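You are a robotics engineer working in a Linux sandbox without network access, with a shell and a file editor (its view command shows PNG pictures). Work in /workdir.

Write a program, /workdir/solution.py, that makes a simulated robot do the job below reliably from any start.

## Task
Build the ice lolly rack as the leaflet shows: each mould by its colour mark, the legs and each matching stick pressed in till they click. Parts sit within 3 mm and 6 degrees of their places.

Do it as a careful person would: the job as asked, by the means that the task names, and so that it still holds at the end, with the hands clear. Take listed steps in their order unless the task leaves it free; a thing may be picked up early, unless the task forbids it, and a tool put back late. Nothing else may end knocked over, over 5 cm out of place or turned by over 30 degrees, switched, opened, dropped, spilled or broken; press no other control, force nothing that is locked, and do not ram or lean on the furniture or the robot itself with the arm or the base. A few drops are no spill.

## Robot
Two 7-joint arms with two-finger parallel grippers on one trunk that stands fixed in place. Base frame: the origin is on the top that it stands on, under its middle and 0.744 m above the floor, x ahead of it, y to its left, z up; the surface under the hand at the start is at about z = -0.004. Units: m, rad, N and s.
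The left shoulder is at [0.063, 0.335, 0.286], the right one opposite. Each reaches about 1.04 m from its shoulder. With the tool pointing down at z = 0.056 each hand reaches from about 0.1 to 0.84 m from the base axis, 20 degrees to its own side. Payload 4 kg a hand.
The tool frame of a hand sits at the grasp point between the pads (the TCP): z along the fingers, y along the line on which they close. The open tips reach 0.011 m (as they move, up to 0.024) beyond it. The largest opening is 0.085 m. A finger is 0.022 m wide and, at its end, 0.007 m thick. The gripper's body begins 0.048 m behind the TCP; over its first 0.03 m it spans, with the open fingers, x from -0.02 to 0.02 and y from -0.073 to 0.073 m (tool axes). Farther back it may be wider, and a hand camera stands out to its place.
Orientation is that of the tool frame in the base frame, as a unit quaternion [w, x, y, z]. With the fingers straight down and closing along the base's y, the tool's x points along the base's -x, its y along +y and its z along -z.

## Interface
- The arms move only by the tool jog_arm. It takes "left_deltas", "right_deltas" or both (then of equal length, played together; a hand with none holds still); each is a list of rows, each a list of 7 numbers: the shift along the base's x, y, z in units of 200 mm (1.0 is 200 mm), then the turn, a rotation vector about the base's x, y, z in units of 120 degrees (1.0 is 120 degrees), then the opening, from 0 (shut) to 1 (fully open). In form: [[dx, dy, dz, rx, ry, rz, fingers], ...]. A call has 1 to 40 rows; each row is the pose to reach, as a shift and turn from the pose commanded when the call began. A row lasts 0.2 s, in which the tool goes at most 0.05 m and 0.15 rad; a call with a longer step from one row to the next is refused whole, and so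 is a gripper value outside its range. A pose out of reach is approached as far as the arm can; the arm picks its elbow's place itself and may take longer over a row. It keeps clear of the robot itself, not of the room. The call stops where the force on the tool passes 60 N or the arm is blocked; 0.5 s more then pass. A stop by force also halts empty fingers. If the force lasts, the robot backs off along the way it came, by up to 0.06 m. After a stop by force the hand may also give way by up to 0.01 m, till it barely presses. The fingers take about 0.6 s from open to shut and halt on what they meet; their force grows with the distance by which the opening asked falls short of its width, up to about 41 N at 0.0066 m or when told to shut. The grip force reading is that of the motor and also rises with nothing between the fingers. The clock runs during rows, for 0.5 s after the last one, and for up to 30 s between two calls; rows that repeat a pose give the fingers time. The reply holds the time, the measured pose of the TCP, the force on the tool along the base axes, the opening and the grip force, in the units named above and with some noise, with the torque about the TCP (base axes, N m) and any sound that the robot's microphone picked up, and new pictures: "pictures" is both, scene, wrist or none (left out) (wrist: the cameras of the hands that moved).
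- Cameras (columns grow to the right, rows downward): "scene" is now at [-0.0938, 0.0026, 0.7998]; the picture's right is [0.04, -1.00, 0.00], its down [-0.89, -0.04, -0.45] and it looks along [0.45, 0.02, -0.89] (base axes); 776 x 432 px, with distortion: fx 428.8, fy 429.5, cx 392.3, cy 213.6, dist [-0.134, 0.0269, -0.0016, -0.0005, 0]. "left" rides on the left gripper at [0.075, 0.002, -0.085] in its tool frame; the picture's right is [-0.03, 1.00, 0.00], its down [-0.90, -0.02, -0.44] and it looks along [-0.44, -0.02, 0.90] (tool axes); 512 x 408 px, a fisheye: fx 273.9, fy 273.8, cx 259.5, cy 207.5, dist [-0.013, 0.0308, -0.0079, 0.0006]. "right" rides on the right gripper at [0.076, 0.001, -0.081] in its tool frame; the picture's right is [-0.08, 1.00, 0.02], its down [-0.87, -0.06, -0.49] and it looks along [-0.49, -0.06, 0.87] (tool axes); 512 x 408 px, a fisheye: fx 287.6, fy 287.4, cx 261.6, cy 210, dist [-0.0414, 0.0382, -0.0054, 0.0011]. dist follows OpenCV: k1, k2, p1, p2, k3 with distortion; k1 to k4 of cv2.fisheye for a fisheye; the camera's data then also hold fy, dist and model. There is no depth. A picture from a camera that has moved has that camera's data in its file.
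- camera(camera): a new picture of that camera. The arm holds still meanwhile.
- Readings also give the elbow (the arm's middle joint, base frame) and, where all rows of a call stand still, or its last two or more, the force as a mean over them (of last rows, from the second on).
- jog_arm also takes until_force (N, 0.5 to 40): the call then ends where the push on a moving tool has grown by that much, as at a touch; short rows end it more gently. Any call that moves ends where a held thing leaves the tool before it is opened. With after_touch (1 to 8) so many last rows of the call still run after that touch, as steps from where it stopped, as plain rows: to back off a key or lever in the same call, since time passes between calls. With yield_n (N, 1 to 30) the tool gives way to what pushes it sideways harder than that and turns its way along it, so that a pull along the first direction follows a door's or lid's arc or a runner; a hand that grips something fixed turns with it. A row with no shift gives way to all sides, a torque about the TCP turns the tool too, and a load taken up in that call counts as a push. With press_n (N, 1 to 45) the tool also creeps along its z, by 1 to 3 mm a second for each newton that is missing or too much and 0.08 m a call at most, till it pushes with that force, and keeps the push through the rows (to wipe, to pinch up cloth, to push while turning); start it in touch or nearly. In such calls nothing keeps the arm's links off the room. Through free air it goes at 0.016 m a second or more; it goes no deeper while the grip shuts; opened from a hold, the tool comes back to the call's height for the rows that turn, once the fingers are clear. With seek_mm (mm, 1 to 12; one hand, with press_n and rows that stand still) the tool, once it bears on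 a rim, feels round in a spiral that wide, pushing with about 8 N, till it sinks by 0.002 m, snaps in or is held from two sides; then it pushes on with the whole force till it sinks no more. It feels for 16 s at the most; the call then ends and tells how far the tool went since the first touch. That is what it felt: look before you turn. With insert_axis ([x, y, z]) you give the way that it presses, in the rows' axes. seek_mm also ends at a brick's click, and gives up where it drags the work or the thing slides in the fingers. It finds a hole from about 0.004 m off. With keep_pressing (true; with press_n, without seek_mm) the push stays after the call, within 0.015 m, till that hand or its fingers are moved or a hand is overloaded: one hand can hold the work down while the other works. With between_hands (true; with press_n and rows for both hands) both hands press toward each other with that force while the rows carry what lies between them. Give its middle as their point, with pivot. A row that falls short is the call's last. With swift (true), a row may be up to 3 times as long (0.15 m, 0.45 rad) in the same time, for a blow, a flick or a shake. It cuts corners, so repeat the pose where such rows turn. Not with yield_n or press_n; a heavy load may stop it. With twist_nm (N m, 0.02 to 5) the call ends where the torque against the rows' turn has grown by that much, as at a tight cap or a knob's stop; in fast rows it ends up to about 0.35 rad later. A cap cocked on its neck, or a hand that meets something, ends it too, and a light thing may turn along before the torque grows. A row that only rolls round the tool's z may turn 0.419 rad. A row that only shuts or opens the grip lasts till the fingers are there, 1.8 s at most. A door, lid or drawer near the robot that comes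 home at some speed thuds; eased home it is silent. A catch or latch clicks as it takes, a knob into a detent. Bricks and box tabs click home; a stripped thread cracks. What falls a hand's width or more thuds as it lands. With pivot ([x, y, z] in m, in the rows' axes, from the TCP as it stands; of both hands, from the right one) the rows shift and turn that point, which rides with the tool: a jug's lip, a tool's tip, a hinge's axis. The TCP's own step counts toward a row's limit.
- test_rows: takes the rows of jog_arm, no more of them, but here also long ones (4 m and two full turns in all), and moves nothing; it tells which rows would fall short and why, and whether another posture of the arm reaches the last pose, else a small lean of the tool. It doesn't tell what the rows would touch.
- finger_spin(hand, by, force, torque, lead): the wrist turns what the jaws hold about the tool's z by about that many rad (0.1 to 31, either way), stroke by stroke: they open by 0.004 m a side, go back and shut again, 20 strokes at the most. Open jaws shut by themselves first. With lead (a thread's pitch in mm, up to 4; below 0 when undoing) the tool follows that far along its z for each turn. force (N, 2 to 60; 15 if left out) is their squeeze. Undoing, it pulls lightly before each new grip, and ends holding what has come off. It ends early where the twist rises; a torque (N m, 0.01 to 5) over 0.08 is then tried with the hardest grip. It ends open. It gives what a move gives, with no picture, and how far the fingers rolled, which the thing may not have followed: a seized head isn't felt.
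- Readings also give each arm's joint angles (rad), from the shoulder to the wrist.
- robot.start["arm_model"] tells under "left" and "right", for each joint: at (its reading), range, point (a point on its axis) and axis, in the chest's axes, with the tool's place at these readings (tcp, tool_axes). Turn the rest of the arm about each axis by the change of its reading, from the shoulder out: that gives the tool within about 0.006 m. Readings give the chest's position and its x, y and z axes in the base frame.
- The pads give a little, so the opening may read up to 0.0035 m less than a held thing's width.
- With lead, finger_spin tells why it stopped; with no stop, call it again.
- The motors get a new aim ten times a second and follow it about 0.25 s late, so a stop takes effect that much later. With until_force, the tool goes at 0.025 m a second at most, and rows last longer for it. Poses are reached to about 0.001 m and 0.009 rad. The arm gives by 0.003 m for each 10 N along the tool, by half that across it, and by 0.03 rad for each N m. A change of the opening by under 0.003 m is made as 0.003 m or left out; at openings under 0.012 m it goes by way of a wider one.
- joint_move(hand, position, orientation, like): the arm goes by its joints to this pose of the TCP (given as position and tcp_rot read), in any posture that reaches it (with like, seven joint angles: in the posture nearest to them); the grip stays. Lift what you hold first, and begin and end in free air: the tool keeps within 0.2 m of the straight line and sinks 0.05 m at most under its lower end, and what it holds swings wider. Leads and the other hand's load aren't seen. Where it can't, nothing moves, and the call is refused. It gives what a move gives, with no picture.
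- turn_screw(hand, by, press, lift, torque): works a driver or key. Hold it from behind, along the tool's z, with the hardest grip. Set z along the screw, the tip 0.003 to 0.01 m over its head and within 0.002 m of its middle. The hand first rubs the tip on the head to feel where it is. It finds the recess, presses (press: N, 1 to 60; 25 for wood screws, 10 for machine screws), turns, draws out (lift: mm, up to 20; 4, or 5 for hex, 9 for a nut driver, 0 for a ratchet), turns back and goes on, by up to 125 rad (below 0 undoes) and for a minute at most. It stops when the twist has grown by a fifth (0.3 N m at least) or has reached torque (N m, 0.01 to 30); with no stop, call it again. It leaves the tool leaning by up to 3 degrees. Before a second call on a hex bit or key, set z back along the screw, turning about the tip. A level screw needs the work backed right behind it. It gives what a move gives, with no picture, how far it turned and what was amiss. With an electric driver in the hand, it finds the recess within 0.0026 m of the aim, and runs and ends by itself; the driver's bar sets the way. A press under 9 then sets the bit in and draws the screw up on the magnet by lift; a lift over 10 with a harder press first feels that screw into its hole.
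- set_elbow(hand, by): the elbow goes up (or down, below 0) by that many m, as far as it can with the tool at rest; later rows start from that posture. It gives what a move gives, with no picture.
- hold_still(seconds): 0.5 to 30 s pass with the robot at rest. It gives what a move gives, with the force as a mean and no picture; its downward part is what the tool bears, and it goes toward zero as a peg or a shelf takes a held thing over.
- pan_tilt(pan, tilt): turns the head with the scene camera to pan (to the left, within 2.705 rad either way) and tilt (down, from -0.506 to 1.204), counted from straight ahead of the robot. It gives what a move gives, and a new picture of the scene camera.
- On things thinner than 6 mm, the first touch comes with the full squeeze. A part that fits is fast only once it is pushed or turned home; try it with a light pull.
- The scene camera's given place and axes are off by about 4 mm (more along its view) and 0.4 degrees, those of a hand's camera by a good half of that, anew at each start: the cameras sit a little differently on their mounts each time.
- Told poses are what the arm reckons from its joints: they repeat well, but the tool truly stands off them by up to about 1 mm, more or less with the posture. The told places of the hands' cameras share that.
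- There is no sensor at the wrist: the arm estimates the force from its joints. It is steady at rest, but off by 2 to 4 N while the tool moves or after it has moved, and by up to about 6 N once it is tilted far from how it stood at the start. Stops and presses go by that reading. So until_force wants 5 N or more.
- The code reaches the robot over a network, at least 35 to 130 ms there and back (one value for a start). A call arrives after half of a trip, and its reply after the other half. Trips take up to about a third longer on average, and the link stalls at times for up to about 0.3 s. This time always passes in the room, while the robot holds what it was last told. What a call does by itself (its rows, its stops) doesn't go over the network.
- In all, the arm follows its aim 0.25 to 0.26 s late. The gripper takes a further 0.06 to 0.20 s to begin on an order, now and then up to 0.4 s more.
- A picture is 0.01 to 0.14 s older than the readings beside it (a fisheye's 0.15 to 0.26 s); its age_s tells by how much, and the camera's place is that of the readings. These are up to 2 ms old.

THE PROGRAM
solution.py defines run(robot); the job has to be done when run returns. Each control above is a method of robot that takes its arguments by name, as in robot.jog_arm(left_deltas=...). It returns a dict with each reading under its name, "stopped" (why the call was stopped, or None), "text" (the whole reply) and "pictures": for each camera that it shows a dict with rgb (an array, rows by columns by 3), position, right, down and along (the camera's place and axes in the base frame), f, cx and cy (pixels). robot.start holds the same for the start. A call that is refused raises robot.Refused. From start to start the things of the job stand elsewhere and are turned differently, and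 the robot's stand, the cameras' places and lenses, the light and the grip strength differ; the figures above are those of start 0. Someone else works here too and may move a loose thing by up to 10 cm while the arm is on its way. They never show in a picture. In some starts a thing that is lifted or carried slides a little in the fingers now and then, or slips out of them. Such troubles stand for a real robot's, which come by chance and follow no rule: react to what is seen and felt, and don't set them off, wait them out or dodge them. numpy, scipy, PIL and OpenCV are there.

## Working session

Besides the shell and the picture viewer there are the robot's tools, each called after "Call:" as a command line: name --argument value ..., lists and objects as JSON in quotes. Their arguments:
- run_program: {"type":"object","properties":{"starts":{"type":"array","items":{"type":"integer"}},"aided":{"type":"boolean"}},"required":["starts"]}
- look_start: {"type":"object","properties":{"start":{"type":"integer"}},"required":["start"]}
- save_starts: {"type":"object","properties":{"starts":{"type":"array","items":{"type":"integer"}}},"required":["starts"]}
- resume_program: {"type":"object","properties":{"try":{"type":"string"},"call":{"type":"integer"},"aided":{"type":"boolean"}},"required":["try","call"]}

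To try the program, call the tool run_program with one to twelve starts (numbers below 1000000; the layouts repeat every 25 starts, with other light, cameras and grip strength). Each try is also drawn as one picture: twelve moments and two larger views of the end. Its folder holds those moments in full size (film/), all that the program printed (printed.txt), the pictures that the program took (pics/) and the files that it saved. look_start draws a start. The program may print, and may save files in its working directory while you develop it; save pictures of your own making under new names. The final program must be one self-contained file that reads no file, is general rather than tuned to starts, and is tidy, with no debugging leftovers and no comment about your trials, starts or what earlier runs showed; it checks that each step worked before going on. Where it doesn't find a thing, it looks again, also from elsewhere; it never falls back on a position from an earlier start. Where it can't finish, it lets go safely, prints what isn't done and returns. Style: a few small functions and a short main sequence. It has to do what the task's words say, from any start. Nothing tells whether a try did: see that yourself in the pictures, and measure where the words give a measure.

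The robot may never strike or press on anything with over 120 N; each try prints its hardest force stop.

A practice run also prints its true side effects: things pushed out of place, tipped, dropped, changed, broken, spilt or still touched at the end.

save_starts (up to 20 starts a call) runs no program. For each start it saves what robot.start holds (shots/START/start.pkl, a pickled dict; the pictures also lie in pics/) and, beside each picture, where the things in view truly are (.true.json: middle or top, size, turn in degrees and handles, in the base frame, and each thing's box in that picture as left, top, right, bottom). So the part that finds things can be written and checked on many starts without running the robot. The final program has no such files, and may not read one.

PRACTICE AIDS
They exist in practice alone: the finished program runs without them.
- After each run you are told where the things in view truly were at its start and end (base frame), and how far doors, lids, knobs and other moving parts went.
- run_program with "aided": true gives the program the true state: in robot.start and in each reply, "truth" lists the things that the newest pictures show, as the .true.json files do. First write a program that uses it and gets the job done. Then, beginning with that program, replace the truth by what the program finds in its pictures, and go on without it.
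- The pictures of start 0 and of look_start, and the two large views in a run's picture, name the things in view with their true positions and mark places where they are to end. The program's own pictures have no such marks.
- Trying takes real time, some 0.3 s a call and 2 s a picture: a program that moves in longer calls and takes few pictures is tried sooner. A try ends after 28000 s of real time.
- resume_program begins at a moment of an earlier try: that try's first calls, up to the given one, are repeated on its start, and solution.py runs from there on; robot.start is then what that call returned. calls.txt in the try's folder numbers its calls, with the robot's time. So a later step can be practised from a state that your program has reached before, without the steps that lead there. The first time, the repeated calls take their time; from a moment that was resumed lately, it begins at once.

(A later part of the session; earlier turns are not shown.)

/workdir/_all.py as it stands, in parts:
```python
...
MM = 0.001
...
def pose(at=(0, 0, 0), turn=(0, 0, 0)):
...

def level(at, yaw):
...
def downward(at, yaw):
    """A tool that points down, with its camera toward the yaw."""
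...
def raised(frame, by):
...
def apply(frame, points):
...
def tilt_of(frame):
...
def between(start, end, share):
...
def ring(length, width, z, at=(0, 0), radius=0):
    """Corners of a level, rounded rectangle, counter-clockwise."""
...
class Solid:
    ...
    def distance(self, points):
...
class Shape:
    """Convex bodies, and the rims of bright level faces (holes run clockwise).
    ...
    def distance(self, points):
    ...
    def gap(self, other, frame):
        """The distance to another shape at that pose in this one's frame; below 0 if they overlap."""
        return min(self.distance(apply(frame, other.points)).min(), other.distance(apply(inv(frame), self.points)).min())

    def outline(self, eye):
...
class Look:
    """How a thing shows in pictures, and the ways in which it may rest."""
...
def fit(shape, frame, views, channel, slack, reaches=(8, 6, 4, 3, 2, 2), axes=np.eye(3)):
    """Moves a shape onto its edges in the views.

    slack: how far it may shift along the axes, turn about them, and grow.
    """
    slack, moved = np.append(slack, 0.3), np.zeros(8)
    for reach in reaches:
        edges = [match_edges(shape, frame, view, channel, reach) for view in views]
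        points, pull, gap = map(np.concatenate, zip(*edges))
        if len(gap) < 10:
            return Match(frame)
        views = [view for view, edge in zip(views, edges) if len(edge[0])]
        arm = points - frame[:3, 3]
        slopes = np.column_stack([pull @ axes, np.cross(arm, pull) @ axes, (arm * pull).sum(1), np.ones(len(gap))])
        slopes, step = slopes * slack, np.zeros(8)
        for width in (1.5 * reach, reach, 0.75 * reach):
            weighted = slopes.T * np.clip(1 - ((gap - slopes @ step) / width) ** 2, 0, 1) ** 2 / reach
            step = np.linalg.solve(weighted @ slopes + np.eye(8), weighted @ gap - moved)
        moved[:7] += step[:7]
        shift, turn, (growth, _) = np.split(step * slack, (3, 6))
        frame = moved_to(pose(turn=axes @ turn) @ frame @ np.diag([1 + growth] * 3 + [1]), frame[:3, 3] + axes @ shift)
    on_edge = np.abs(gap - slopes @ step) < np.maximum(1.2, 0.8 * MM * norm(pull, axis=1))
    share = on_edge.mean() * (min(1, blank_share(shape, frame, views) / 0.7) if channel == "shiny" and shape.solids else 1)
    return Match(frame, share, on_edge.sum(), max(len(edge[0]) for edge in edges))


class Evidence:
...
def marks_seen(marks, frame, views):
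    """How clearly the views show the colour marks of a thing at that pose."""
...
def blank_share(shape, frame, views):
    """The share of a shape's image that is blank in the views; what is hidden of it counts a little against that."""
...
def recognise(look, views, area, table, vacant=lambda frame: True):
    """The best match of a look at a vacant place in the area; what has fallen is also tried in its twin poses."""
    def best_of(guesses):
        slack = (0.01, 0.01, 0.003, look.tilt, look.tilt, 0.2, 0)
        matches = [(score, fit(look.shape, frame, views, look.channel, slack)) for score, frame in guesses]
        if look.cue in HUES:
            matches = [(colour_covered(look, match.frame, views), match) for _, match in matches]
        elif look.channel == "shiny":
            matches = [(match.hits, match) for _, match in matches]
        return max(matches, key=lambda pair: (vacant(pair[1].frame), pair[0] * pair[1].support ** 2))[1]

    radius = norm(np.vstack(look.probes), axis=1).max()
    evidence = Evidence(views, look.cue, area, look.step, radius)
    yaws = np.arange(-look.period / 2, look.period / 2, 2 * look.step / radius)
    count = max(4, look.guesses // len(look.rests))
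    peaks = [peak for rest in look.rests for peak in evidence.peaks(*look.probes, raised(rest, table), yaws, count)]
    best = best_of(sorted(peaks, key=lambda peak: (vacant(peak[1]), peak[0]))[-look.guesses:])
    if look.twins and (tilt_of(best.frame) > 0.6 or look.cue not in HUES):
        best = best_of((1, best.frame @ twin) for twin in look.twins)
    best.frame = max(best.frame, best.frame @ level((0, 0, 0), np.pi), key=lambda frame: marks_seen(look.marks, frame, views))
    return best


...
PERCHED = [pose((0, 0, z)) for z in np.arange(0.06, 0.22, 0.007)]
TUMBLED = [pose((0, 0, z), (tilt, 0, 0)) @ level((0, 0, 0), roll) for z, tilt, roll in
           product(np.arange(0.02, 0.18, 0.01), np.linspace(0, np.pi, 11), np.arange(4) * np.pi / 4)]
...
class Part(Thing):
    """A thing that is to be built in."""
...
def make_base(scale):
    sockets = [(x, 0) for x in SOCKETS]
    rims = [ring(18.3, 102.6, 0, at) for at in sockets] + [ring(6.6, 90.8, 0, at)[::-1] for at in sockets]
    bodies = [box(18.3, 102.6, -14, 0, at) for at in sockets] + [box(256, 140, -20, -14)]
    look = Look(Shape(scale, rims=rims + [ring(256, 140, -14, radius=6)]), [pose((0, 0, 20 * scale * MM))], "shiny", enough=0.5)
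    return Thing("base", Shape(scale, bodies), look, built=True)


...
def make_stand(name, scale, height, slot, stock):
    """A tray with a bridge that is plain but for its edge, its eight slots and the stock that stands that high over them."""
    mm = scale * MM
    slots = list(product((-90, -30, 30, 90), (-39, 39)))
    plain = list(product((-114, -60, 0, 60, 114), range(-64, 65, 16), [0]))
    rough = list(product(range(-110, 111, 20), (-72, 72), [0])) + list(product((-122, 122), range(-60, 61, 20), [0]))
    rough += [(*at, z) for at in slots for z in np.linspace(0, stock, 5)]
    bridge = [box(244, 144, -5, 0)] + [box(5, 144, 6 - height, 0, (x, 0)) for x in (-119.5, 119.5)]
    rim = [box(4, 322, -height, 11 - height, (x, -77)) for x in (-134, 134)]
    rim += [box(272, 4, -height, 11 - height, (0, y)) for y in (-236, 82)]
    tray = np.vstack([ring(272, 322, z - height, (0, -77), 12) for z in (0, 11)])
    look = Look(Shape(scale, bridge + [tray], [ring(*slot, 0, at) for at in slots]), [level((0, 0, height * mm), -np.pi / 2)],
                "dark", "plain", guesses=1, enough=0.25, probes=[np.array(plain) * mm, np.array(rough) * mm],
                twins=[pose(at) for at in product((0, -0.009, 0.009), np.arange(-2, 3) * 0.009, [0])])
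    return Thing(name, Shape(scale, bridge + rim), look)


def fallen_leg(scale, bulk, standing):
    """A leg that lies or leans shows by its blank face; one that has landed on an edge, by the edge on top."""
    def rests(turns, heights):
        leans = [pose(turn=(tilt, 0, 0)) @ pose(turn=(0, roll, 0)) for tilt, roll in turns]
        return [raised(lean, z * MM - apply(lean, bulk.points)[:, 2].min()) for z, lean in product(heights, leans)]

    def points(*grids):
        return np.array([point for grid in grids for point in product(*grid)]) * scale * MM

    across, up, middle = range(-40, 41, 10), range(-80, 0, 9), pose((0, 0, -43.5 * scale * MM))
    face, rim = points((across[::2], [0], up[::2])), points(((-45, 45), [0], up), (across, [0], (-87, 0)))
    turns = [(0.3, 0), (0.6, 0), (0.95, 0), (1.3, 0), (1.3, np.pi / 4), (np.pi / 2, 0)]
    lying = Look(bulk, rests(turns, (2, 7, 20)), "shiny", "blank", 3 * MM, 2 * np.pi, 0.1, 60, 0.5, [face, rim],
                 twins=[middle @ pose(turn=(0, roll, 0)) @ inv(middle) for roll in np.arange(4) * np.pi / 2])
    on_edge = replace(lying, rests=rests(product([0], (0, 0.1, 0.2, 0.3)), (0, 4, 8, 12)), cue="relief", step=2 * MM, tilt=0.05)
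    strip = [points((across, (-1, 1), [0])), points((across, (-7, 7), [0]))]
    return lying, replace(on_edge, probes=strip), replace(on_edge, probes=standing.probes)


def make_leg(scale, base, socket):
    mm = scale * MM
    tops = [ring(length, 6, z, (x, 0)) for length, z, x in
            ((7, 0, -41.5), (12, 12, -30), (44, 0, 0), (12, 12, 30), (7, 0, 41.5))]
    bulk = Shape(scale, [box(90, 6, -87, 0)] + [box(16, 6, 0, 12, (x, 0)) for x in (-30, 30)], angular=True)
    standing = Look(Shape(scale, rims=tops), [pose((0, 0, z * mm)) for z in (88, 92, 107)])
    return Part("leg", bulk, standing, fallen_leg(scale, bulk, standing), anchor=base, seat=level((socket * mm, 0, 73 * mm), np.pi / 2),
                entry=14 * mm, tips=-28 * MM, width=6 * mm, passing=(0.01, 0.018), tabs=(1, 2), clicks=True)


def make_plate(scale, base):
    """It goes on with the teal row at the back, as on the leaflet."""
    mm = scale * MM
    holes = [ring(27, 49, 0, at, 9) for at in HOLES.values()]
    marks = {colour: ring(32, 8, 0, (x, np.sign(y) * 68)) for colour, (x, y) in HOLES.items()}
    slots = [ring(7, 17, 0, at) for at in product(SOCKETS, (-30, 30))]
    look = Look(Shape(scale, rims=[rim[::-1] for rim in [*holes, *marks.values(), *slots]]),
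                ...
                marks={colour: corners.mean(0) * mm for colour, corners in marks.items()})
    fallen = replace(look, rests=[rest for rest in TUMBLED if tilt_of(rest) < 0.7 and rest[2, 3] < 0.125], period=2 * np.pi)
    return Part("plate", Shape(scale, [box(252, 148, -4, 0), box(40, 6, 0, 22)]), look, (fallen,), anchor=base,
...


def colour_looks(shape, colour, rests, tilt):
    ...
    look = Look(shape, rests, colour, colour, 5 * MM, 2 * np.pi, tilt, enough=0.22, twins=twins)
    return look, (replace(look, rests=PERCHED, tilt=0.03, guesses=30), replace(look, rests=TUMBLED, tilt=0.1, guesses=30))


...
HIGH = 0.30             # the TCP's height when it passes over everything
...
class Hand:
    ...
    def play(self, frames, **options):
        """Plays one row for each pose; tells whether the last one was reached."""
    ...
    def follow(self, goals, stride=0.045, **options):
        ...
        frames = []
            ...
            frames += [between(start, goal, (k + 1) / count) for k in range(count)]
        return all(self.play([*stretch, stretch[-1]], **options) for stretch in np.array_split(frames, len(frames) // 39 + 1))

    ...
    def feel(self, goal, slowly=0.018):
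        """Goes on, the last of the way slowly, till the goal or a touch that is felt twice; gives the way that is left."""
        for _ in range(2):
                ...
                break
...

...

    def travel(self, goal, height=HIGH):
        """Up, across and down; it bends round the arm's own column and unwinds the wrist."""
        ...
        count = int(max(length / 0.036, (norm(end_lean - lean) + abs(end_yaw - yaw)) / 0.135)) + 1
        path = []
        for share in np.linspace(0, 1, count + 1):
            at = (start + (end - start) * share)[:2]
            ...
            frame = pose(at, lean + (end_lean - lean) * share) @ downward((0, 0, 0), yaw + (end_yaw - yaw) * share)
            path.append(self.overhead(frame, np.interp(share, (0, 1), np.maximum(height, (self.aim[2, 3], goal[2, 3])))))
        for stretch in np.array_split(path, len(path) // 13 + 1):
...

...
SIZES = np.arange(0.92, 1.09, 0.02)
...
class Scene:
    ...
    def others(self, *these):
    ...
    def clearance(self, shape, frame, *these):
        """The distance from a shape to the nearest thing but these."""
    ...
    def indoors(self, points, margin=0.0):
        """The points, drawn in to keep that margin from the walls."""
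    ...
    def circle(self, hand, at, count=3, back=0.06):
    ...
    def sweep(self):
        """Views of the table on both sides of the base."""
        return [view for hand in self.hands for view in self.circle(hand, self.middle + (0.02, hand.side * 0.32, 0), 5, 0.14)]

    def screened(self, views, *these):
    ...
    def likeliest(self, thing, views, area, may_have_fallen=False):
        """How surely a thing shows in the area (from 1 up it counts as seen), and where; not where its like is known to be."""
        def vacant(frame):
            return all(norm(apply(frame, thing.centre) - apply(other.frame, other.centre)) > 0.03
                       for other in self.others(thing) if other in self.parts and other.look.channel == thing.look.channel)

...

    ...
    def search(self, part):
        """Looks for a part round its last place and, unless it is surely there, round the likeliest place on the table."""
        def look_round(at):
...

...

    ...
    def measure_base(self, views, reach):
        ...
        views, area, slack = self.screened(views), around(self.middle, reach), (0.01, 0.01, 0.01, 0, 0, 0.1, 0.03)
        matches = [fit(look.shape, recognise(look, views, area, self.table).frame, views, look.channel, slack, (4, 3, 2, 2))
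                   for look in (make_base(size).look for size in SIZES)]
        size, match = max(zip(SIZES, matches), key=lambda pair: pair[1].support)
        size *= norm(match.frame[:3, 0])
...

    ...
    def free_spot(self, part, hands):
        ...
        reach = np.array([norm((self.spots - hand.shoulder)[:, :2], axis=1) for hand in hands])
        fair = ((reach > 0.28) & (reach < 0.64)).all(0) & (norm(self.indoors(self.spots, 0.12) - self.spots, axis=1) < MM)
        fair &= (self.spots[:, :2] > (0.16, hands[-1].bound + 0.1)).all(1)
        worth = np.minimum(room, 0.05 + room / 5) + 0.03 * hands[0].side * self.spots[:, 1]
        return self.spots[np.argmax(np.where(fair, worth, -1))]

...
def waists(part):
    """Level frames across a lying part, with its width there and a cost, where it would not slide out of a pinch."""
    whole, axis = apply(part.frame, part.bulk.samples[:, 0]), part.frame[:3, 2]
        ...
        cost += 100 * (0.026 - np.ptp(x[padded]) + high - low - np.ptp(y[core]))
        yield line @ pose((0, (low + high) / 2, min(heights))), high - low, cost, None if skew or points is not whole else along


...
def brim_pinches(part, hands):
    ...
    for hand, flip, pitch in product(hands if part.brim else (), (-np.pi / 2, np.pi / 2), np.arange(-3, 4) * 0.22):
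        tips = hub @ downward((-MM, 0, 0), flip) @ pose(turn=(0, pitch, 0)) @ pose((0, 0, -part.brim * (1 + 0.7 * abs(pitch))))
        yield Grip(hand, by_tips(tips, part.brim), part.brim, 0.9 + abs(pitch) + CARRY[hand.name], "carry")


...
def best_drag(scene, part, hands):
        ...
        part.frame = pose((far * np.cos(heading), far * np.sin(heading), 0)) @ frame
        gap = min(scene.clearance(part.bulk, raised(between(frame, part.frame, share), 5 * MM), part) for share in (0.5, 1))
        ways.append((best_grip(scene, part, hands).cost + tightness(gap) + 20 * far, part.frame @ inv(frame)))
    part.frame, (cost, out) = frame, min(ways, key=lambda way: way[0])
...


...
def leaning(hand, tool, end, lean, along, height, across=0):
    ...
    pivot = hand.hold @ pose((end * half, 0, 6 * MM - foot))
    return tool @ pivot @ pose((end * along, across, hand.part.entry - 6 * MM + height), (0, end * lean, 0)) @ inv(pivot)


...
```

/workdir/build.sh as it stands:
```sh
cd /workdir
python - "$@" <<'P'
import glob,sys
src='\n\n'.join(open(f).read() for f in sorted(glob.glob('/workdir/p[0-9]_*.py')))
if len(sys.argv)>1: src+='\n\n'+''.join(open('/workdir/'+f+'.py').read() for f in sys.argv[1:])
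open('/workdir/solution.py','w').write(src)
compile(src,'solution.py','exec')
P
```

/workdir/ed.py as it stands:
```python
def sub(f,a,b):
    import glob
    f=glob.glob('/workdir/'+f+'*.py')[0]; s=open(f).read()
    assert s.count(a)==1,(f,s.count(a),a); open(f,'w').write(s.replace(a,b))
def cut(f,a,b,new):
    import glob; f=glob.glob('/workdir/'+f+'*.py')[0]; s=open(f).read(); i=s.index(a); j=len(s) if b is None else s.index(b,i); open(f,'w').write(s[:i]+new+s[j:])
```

```bash
cd /workdir && cp p[1-7]_*.py bak/ && cat > e25.py <<'P'
from ed import sub
sub('p1','''        return min(self.distance(apply(frame, other.points)).min(), other.distance(apply(inv(frame), self.points)).min())''',
'''        return min(self.distance(apply(frame, other.points)).min(),
                   other.distance(apply(inv(frame), self.points)).min())''')
sub('p2','''    share = on_edge.mean() * (min(1, blank_share(shape, frame, views) / 0.7) if channel == "shiny" and shape.solids else 1)
''','''    share = on_edge.mean()
    if channel == "shiny" and shape.solids:
        share *= min(1, blank_share(shape, frame, views) / 0.7)
''')
sub('p2','''    best.frame = max(best.frame, best.frame @ level((0, 0, 0), np.pi), key=lambda frame: marks_seen(look.marks, frame, views))''',
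'''    ways_round = best.frame, best.frame @ level((0, 0, 0), np.pi)
    best.frame = max(ways_round, key=lambda frame: marks_seen(look.marks, frame, views))''')
sub('p3','''    look = Look(Shape(scale, rims=rims + [ring(256, 140, -14, radius=6)]), [pose((0, 0, 20 * scale * MM))], "shiny", enough=0.5)''',
'''    shape = Shape(scale, rims=rims + [ring(256, 140, -14, radius=6)])
    look = Look(shape, [pose((0, 0, 20 * scale * MM))], "shiny", enough=0.5)''')
sub('p3','''"""A tray with a bridge that is plain but for its edge, its eight slots and the stock that stands that high over them."""''',
'''"""A tray with a bridge that is plain but for its edge, its slots and the stock that stands that high in them."""''')
sub('p3','''    look = Look(Shape(scale, bridge + [tray], [ring(*slot, 0, at) for at in slots]), [level((0, 0, height * mm), -np.pi / 2)],
                "dark", "plain", guesses=1, enough=0.25, probes=[np.array(plain) * mm, np.array(rough) * mm],
''','''    shape = Shape(scale, bridge + [tray], [ring(*slot, 0, at) for at in slots])
    look = Look(shape, [level((0, 0, height * mm), -np.pi / 2)], "dark", "plain", guesses=1, enough=0.25,
                probes=[np.array(plain) * mm, np.array(rough) * mm],
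''')
sub('p3','''    on_edge = replace(lying, rests=rests(product([0], (0, 0.1, 0.2, 0.3)), (0, 4, 8, 12)), cue="relief", step=2 * MM, tilt=0.05)''',
'''    on_edge = replace(lying, rests=rests(product([0], (0, 0.1, 0.2, 0.3)), (0, 4, 8, 12)),
                      cue="relief", step=2 * MM, tilt=0.05)''')
sub('p3','''    return Part("leg", bulk, standing, fallen_leg(scale, bulk, standing), anchor=base, seat=level((socket * mm, 0, 73 * mm), np.pi / 2),
                entry=14 * mm, tips=-28 * MM, width=6 * mm, passing=(0.01, 0.018), tabs=(1, 2), clicks=True)''',
'''    return Part("leg", bulk, standing, fallen_leg(scale, bulk, standing), anchor=base,
                seat=level((socket * mm, 0, 73 * mm), np.pi / 2), entry=14 * mm, tips=-28 * MM, width=6 * mm,
                passing=(0.01, 0.018), tabs=(1, 2), clicks=True)''')
sub('p3','''    fallen = replace(look, rests=[rest for rest in TUMBLED if tilt_of(rest) < 0.7 and rest[2, 3] < 0.125], period=2 * np.pi)''',
'''    askew = [rest for rest in TUMBLED if tilt_of(rest) < 0.7 and rest[2, 3] < 0.125]
    fallen = replace(look, rests=askew, period=2 * np.pi)''')
sub('p3','''    return look, (replace(look, rests=PERCHED, tilt=0.03, guesses=30), replace(look, rests=TUMBLED, tilt=0.1, guesses=30))''',
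'''    return look, (replace(look, rests=PERCHED, tilt=0.03, guesses=30),
                  replace(look, rests=TUMBLED, tilt=0.1, guesses=30))''')
sub('p4','''        return all(self.play([*stretch, stretch[-1]], **options) for stretch in np.array_split(frames, len(frames) // 39 + 1))''',
'''        stretches = np.array_split(frames, len(frames) // 39 + 1)
        return all(self.play([*stretch, stretch[-1]], **options) for stretch in stretches)''')
sub('p4','''"""Goes on, the last of the way slowly, till the goal or a touch that is felt twice; gives the way that is left."""''',
'''"""Goes on, the last of the way slowly, till the goal or a touch that is felt twice; gives the way left."""''')
sub('p4','''        path = []
''','''        path, heights = [], np.maximum(height, (self.aim[2, 3], goal[2, 3]))
''')
sub('p4','''np.interp(share, (0, 1), np.maximum(height, (self.aim[2, 3], goal[2, 3])))))''','''np.interp(share, (0, 1), heights)))''')
sub('p4','''np.maximum(height, (self.aim[2, 3], goal[2, 3]))''','''np.maximum(HIGH, (self.aim[2, 3], goal[2, 3]))''')
sub('p4','''def travel(self, goal, height=HIGH):''','''def travel(self, goal):''')
sub('p5','''        return [view for hand in self.hands for view in self.circle(hand, self.middle + (0.02, hand.side * 0.32, 0), 5, 0.14)]''',
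'''        return [view for hand in self.hands
                for view in self.circle(hand, self.middle + (0.02, hand.side * 0.32, 0), 5, 0.14)]''')
sub('p5','''        """How surely a thing shows in the area (from 1 up it counts as seen), and where; not where its like is known to be."""
        def vacant(frame):
            return all(norm(apply(frame, thing.centre) - apply(other.frame, other.centre)) > 0.03
                       for other in self.others(thing) if other in self.parts and other.look.channel == thing.look.channel)''',
'''        """How surely a thing shows in the area (from 1 up it counts as seen), and where."""
        def vacant(frame):
            """Whether no part of the same colour is known to be there."""
            return all(norm(apply(frame, thing.centre) - apply(other.frame, other.centre)) > 0.03
                       for other in self.others(thing)
                       if other in self.parts and other.look.channel == thing.look.channel)''')
sub('p5','''"""Looks for a part round its last place and, unless it is surely there, round the likeliest place on the table."""''',
'''"""Looks for a part round its last place and, unless it is surely there, all over the table."""''')
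sub('p5','''        matches = [fit(look.shape, recognise(look, views, area, self.table).frame, views, look.channel, slack, (4, 3, 2, 2))
                   for look in (make_base(size).look for size in SIZES)]
''','''        matches = []
        for look in (make_base(size).look for size in SIZES):
            rough = recognise(look, views, area, self.table).frame
            matches.append(fit(look.shape, rough, views, look.channel, slack, (4, 3, 2, 2)))
''')
sub('p5','''        fair = ((reach > 0.28) & (reach < 0.64)).all(0) & (norm(self.indoors(self.spots, 0.12) - self.spots, axis=1) < MM)
''','''        fair = ((reach > 0.28) & (reach < 0.64)).all(0)
        fair &= norm(self.indoors(self.spots, 0.12) - self.spots, axis=1) < MM
''')
sub('p6','''        yield line @ pose((0, (low + high) / 2, min(heights))), high - low, cost, None if skew or points is not whole else along''',
'''        waist = line @ pose((0, (low + high) / 2, min(heights)))
        yield waist, high - low, cost, None if skew or points is not whole else along''')
sub('p6','''    """Level frames across a lying part, with its width there and a cost, where it would not slide out of a pinch."""''',
'''    """Level frames across a lying part where it would not slide out of a pinch.

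    Each comes with the width there, a cost and, if it is square to the whole part, its place along that.
    """''')
sub('p6','''        tips = hub @ downward((-MM, 0, 0), flip) @ pose(turn=(0, pitch, 0)) @ pose((0, 0, -part.brim * (1 + 0.7 * abs(pitch))))''',
'''        back = part.brim * (1 + 0.7 * abs(pitch))
        tips = hub @ downward((-MM, 0, 0), flip) @ pose(turn=(0, pitch, 0)) @ pose((0, 0, -back))''')
sub('p6','''        gap = min(scene.clearance(part.bulk, raised(between(frame, part.frame, share), 5 * MM), part) for share in (0.5, 1))''',
'''        gap = min(scene.clearance(part.bulk, raised(between(frame, part.frame, share), 5 * MM), part)
                  for share in (0.5, 1))''')
sub('p7','''    return tool @ pivot @ pose((end * along, across, hand.part.entry - 6 * MM + height), (0, end * lean, 0)) @ inv(pivot)''',
'''    offset = pose((end * along, across, hand.part.entry - 6 * MM + height), (0, end * lean, 0))
    return tool @ pivot @ offset @ inv(pivot)''')
P
python e25.py; grep -n "travel(" p[1-7]_*.py | cut -c1-140; awk 'length>120 {print FILENAME":"FNR}' p[1-7]_*.py; sh build.sh; python sy.py 037_start912 | tail -3
```

```text
p4_hand.py:164:    def travel(self, goal):
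p5_scene.py:57:            other.travel(downward((0.33, other.side * max(aside, 0.2), HIGH + 0.03), 0))
p5_scene.py:62:            hand.travel(tool)
p7_job.py:117:    right.travel(raised(chosen_grip(scene, part).tool, 0.07))
p7_job.py:139:        left.travel(ready)
p7_job.py:140:    right.travel(downward(right.shoulder + (0.25, 0, 0.2), 0))
p7_job.py:141:    left.travel(ready)
037_start912 92s []
```

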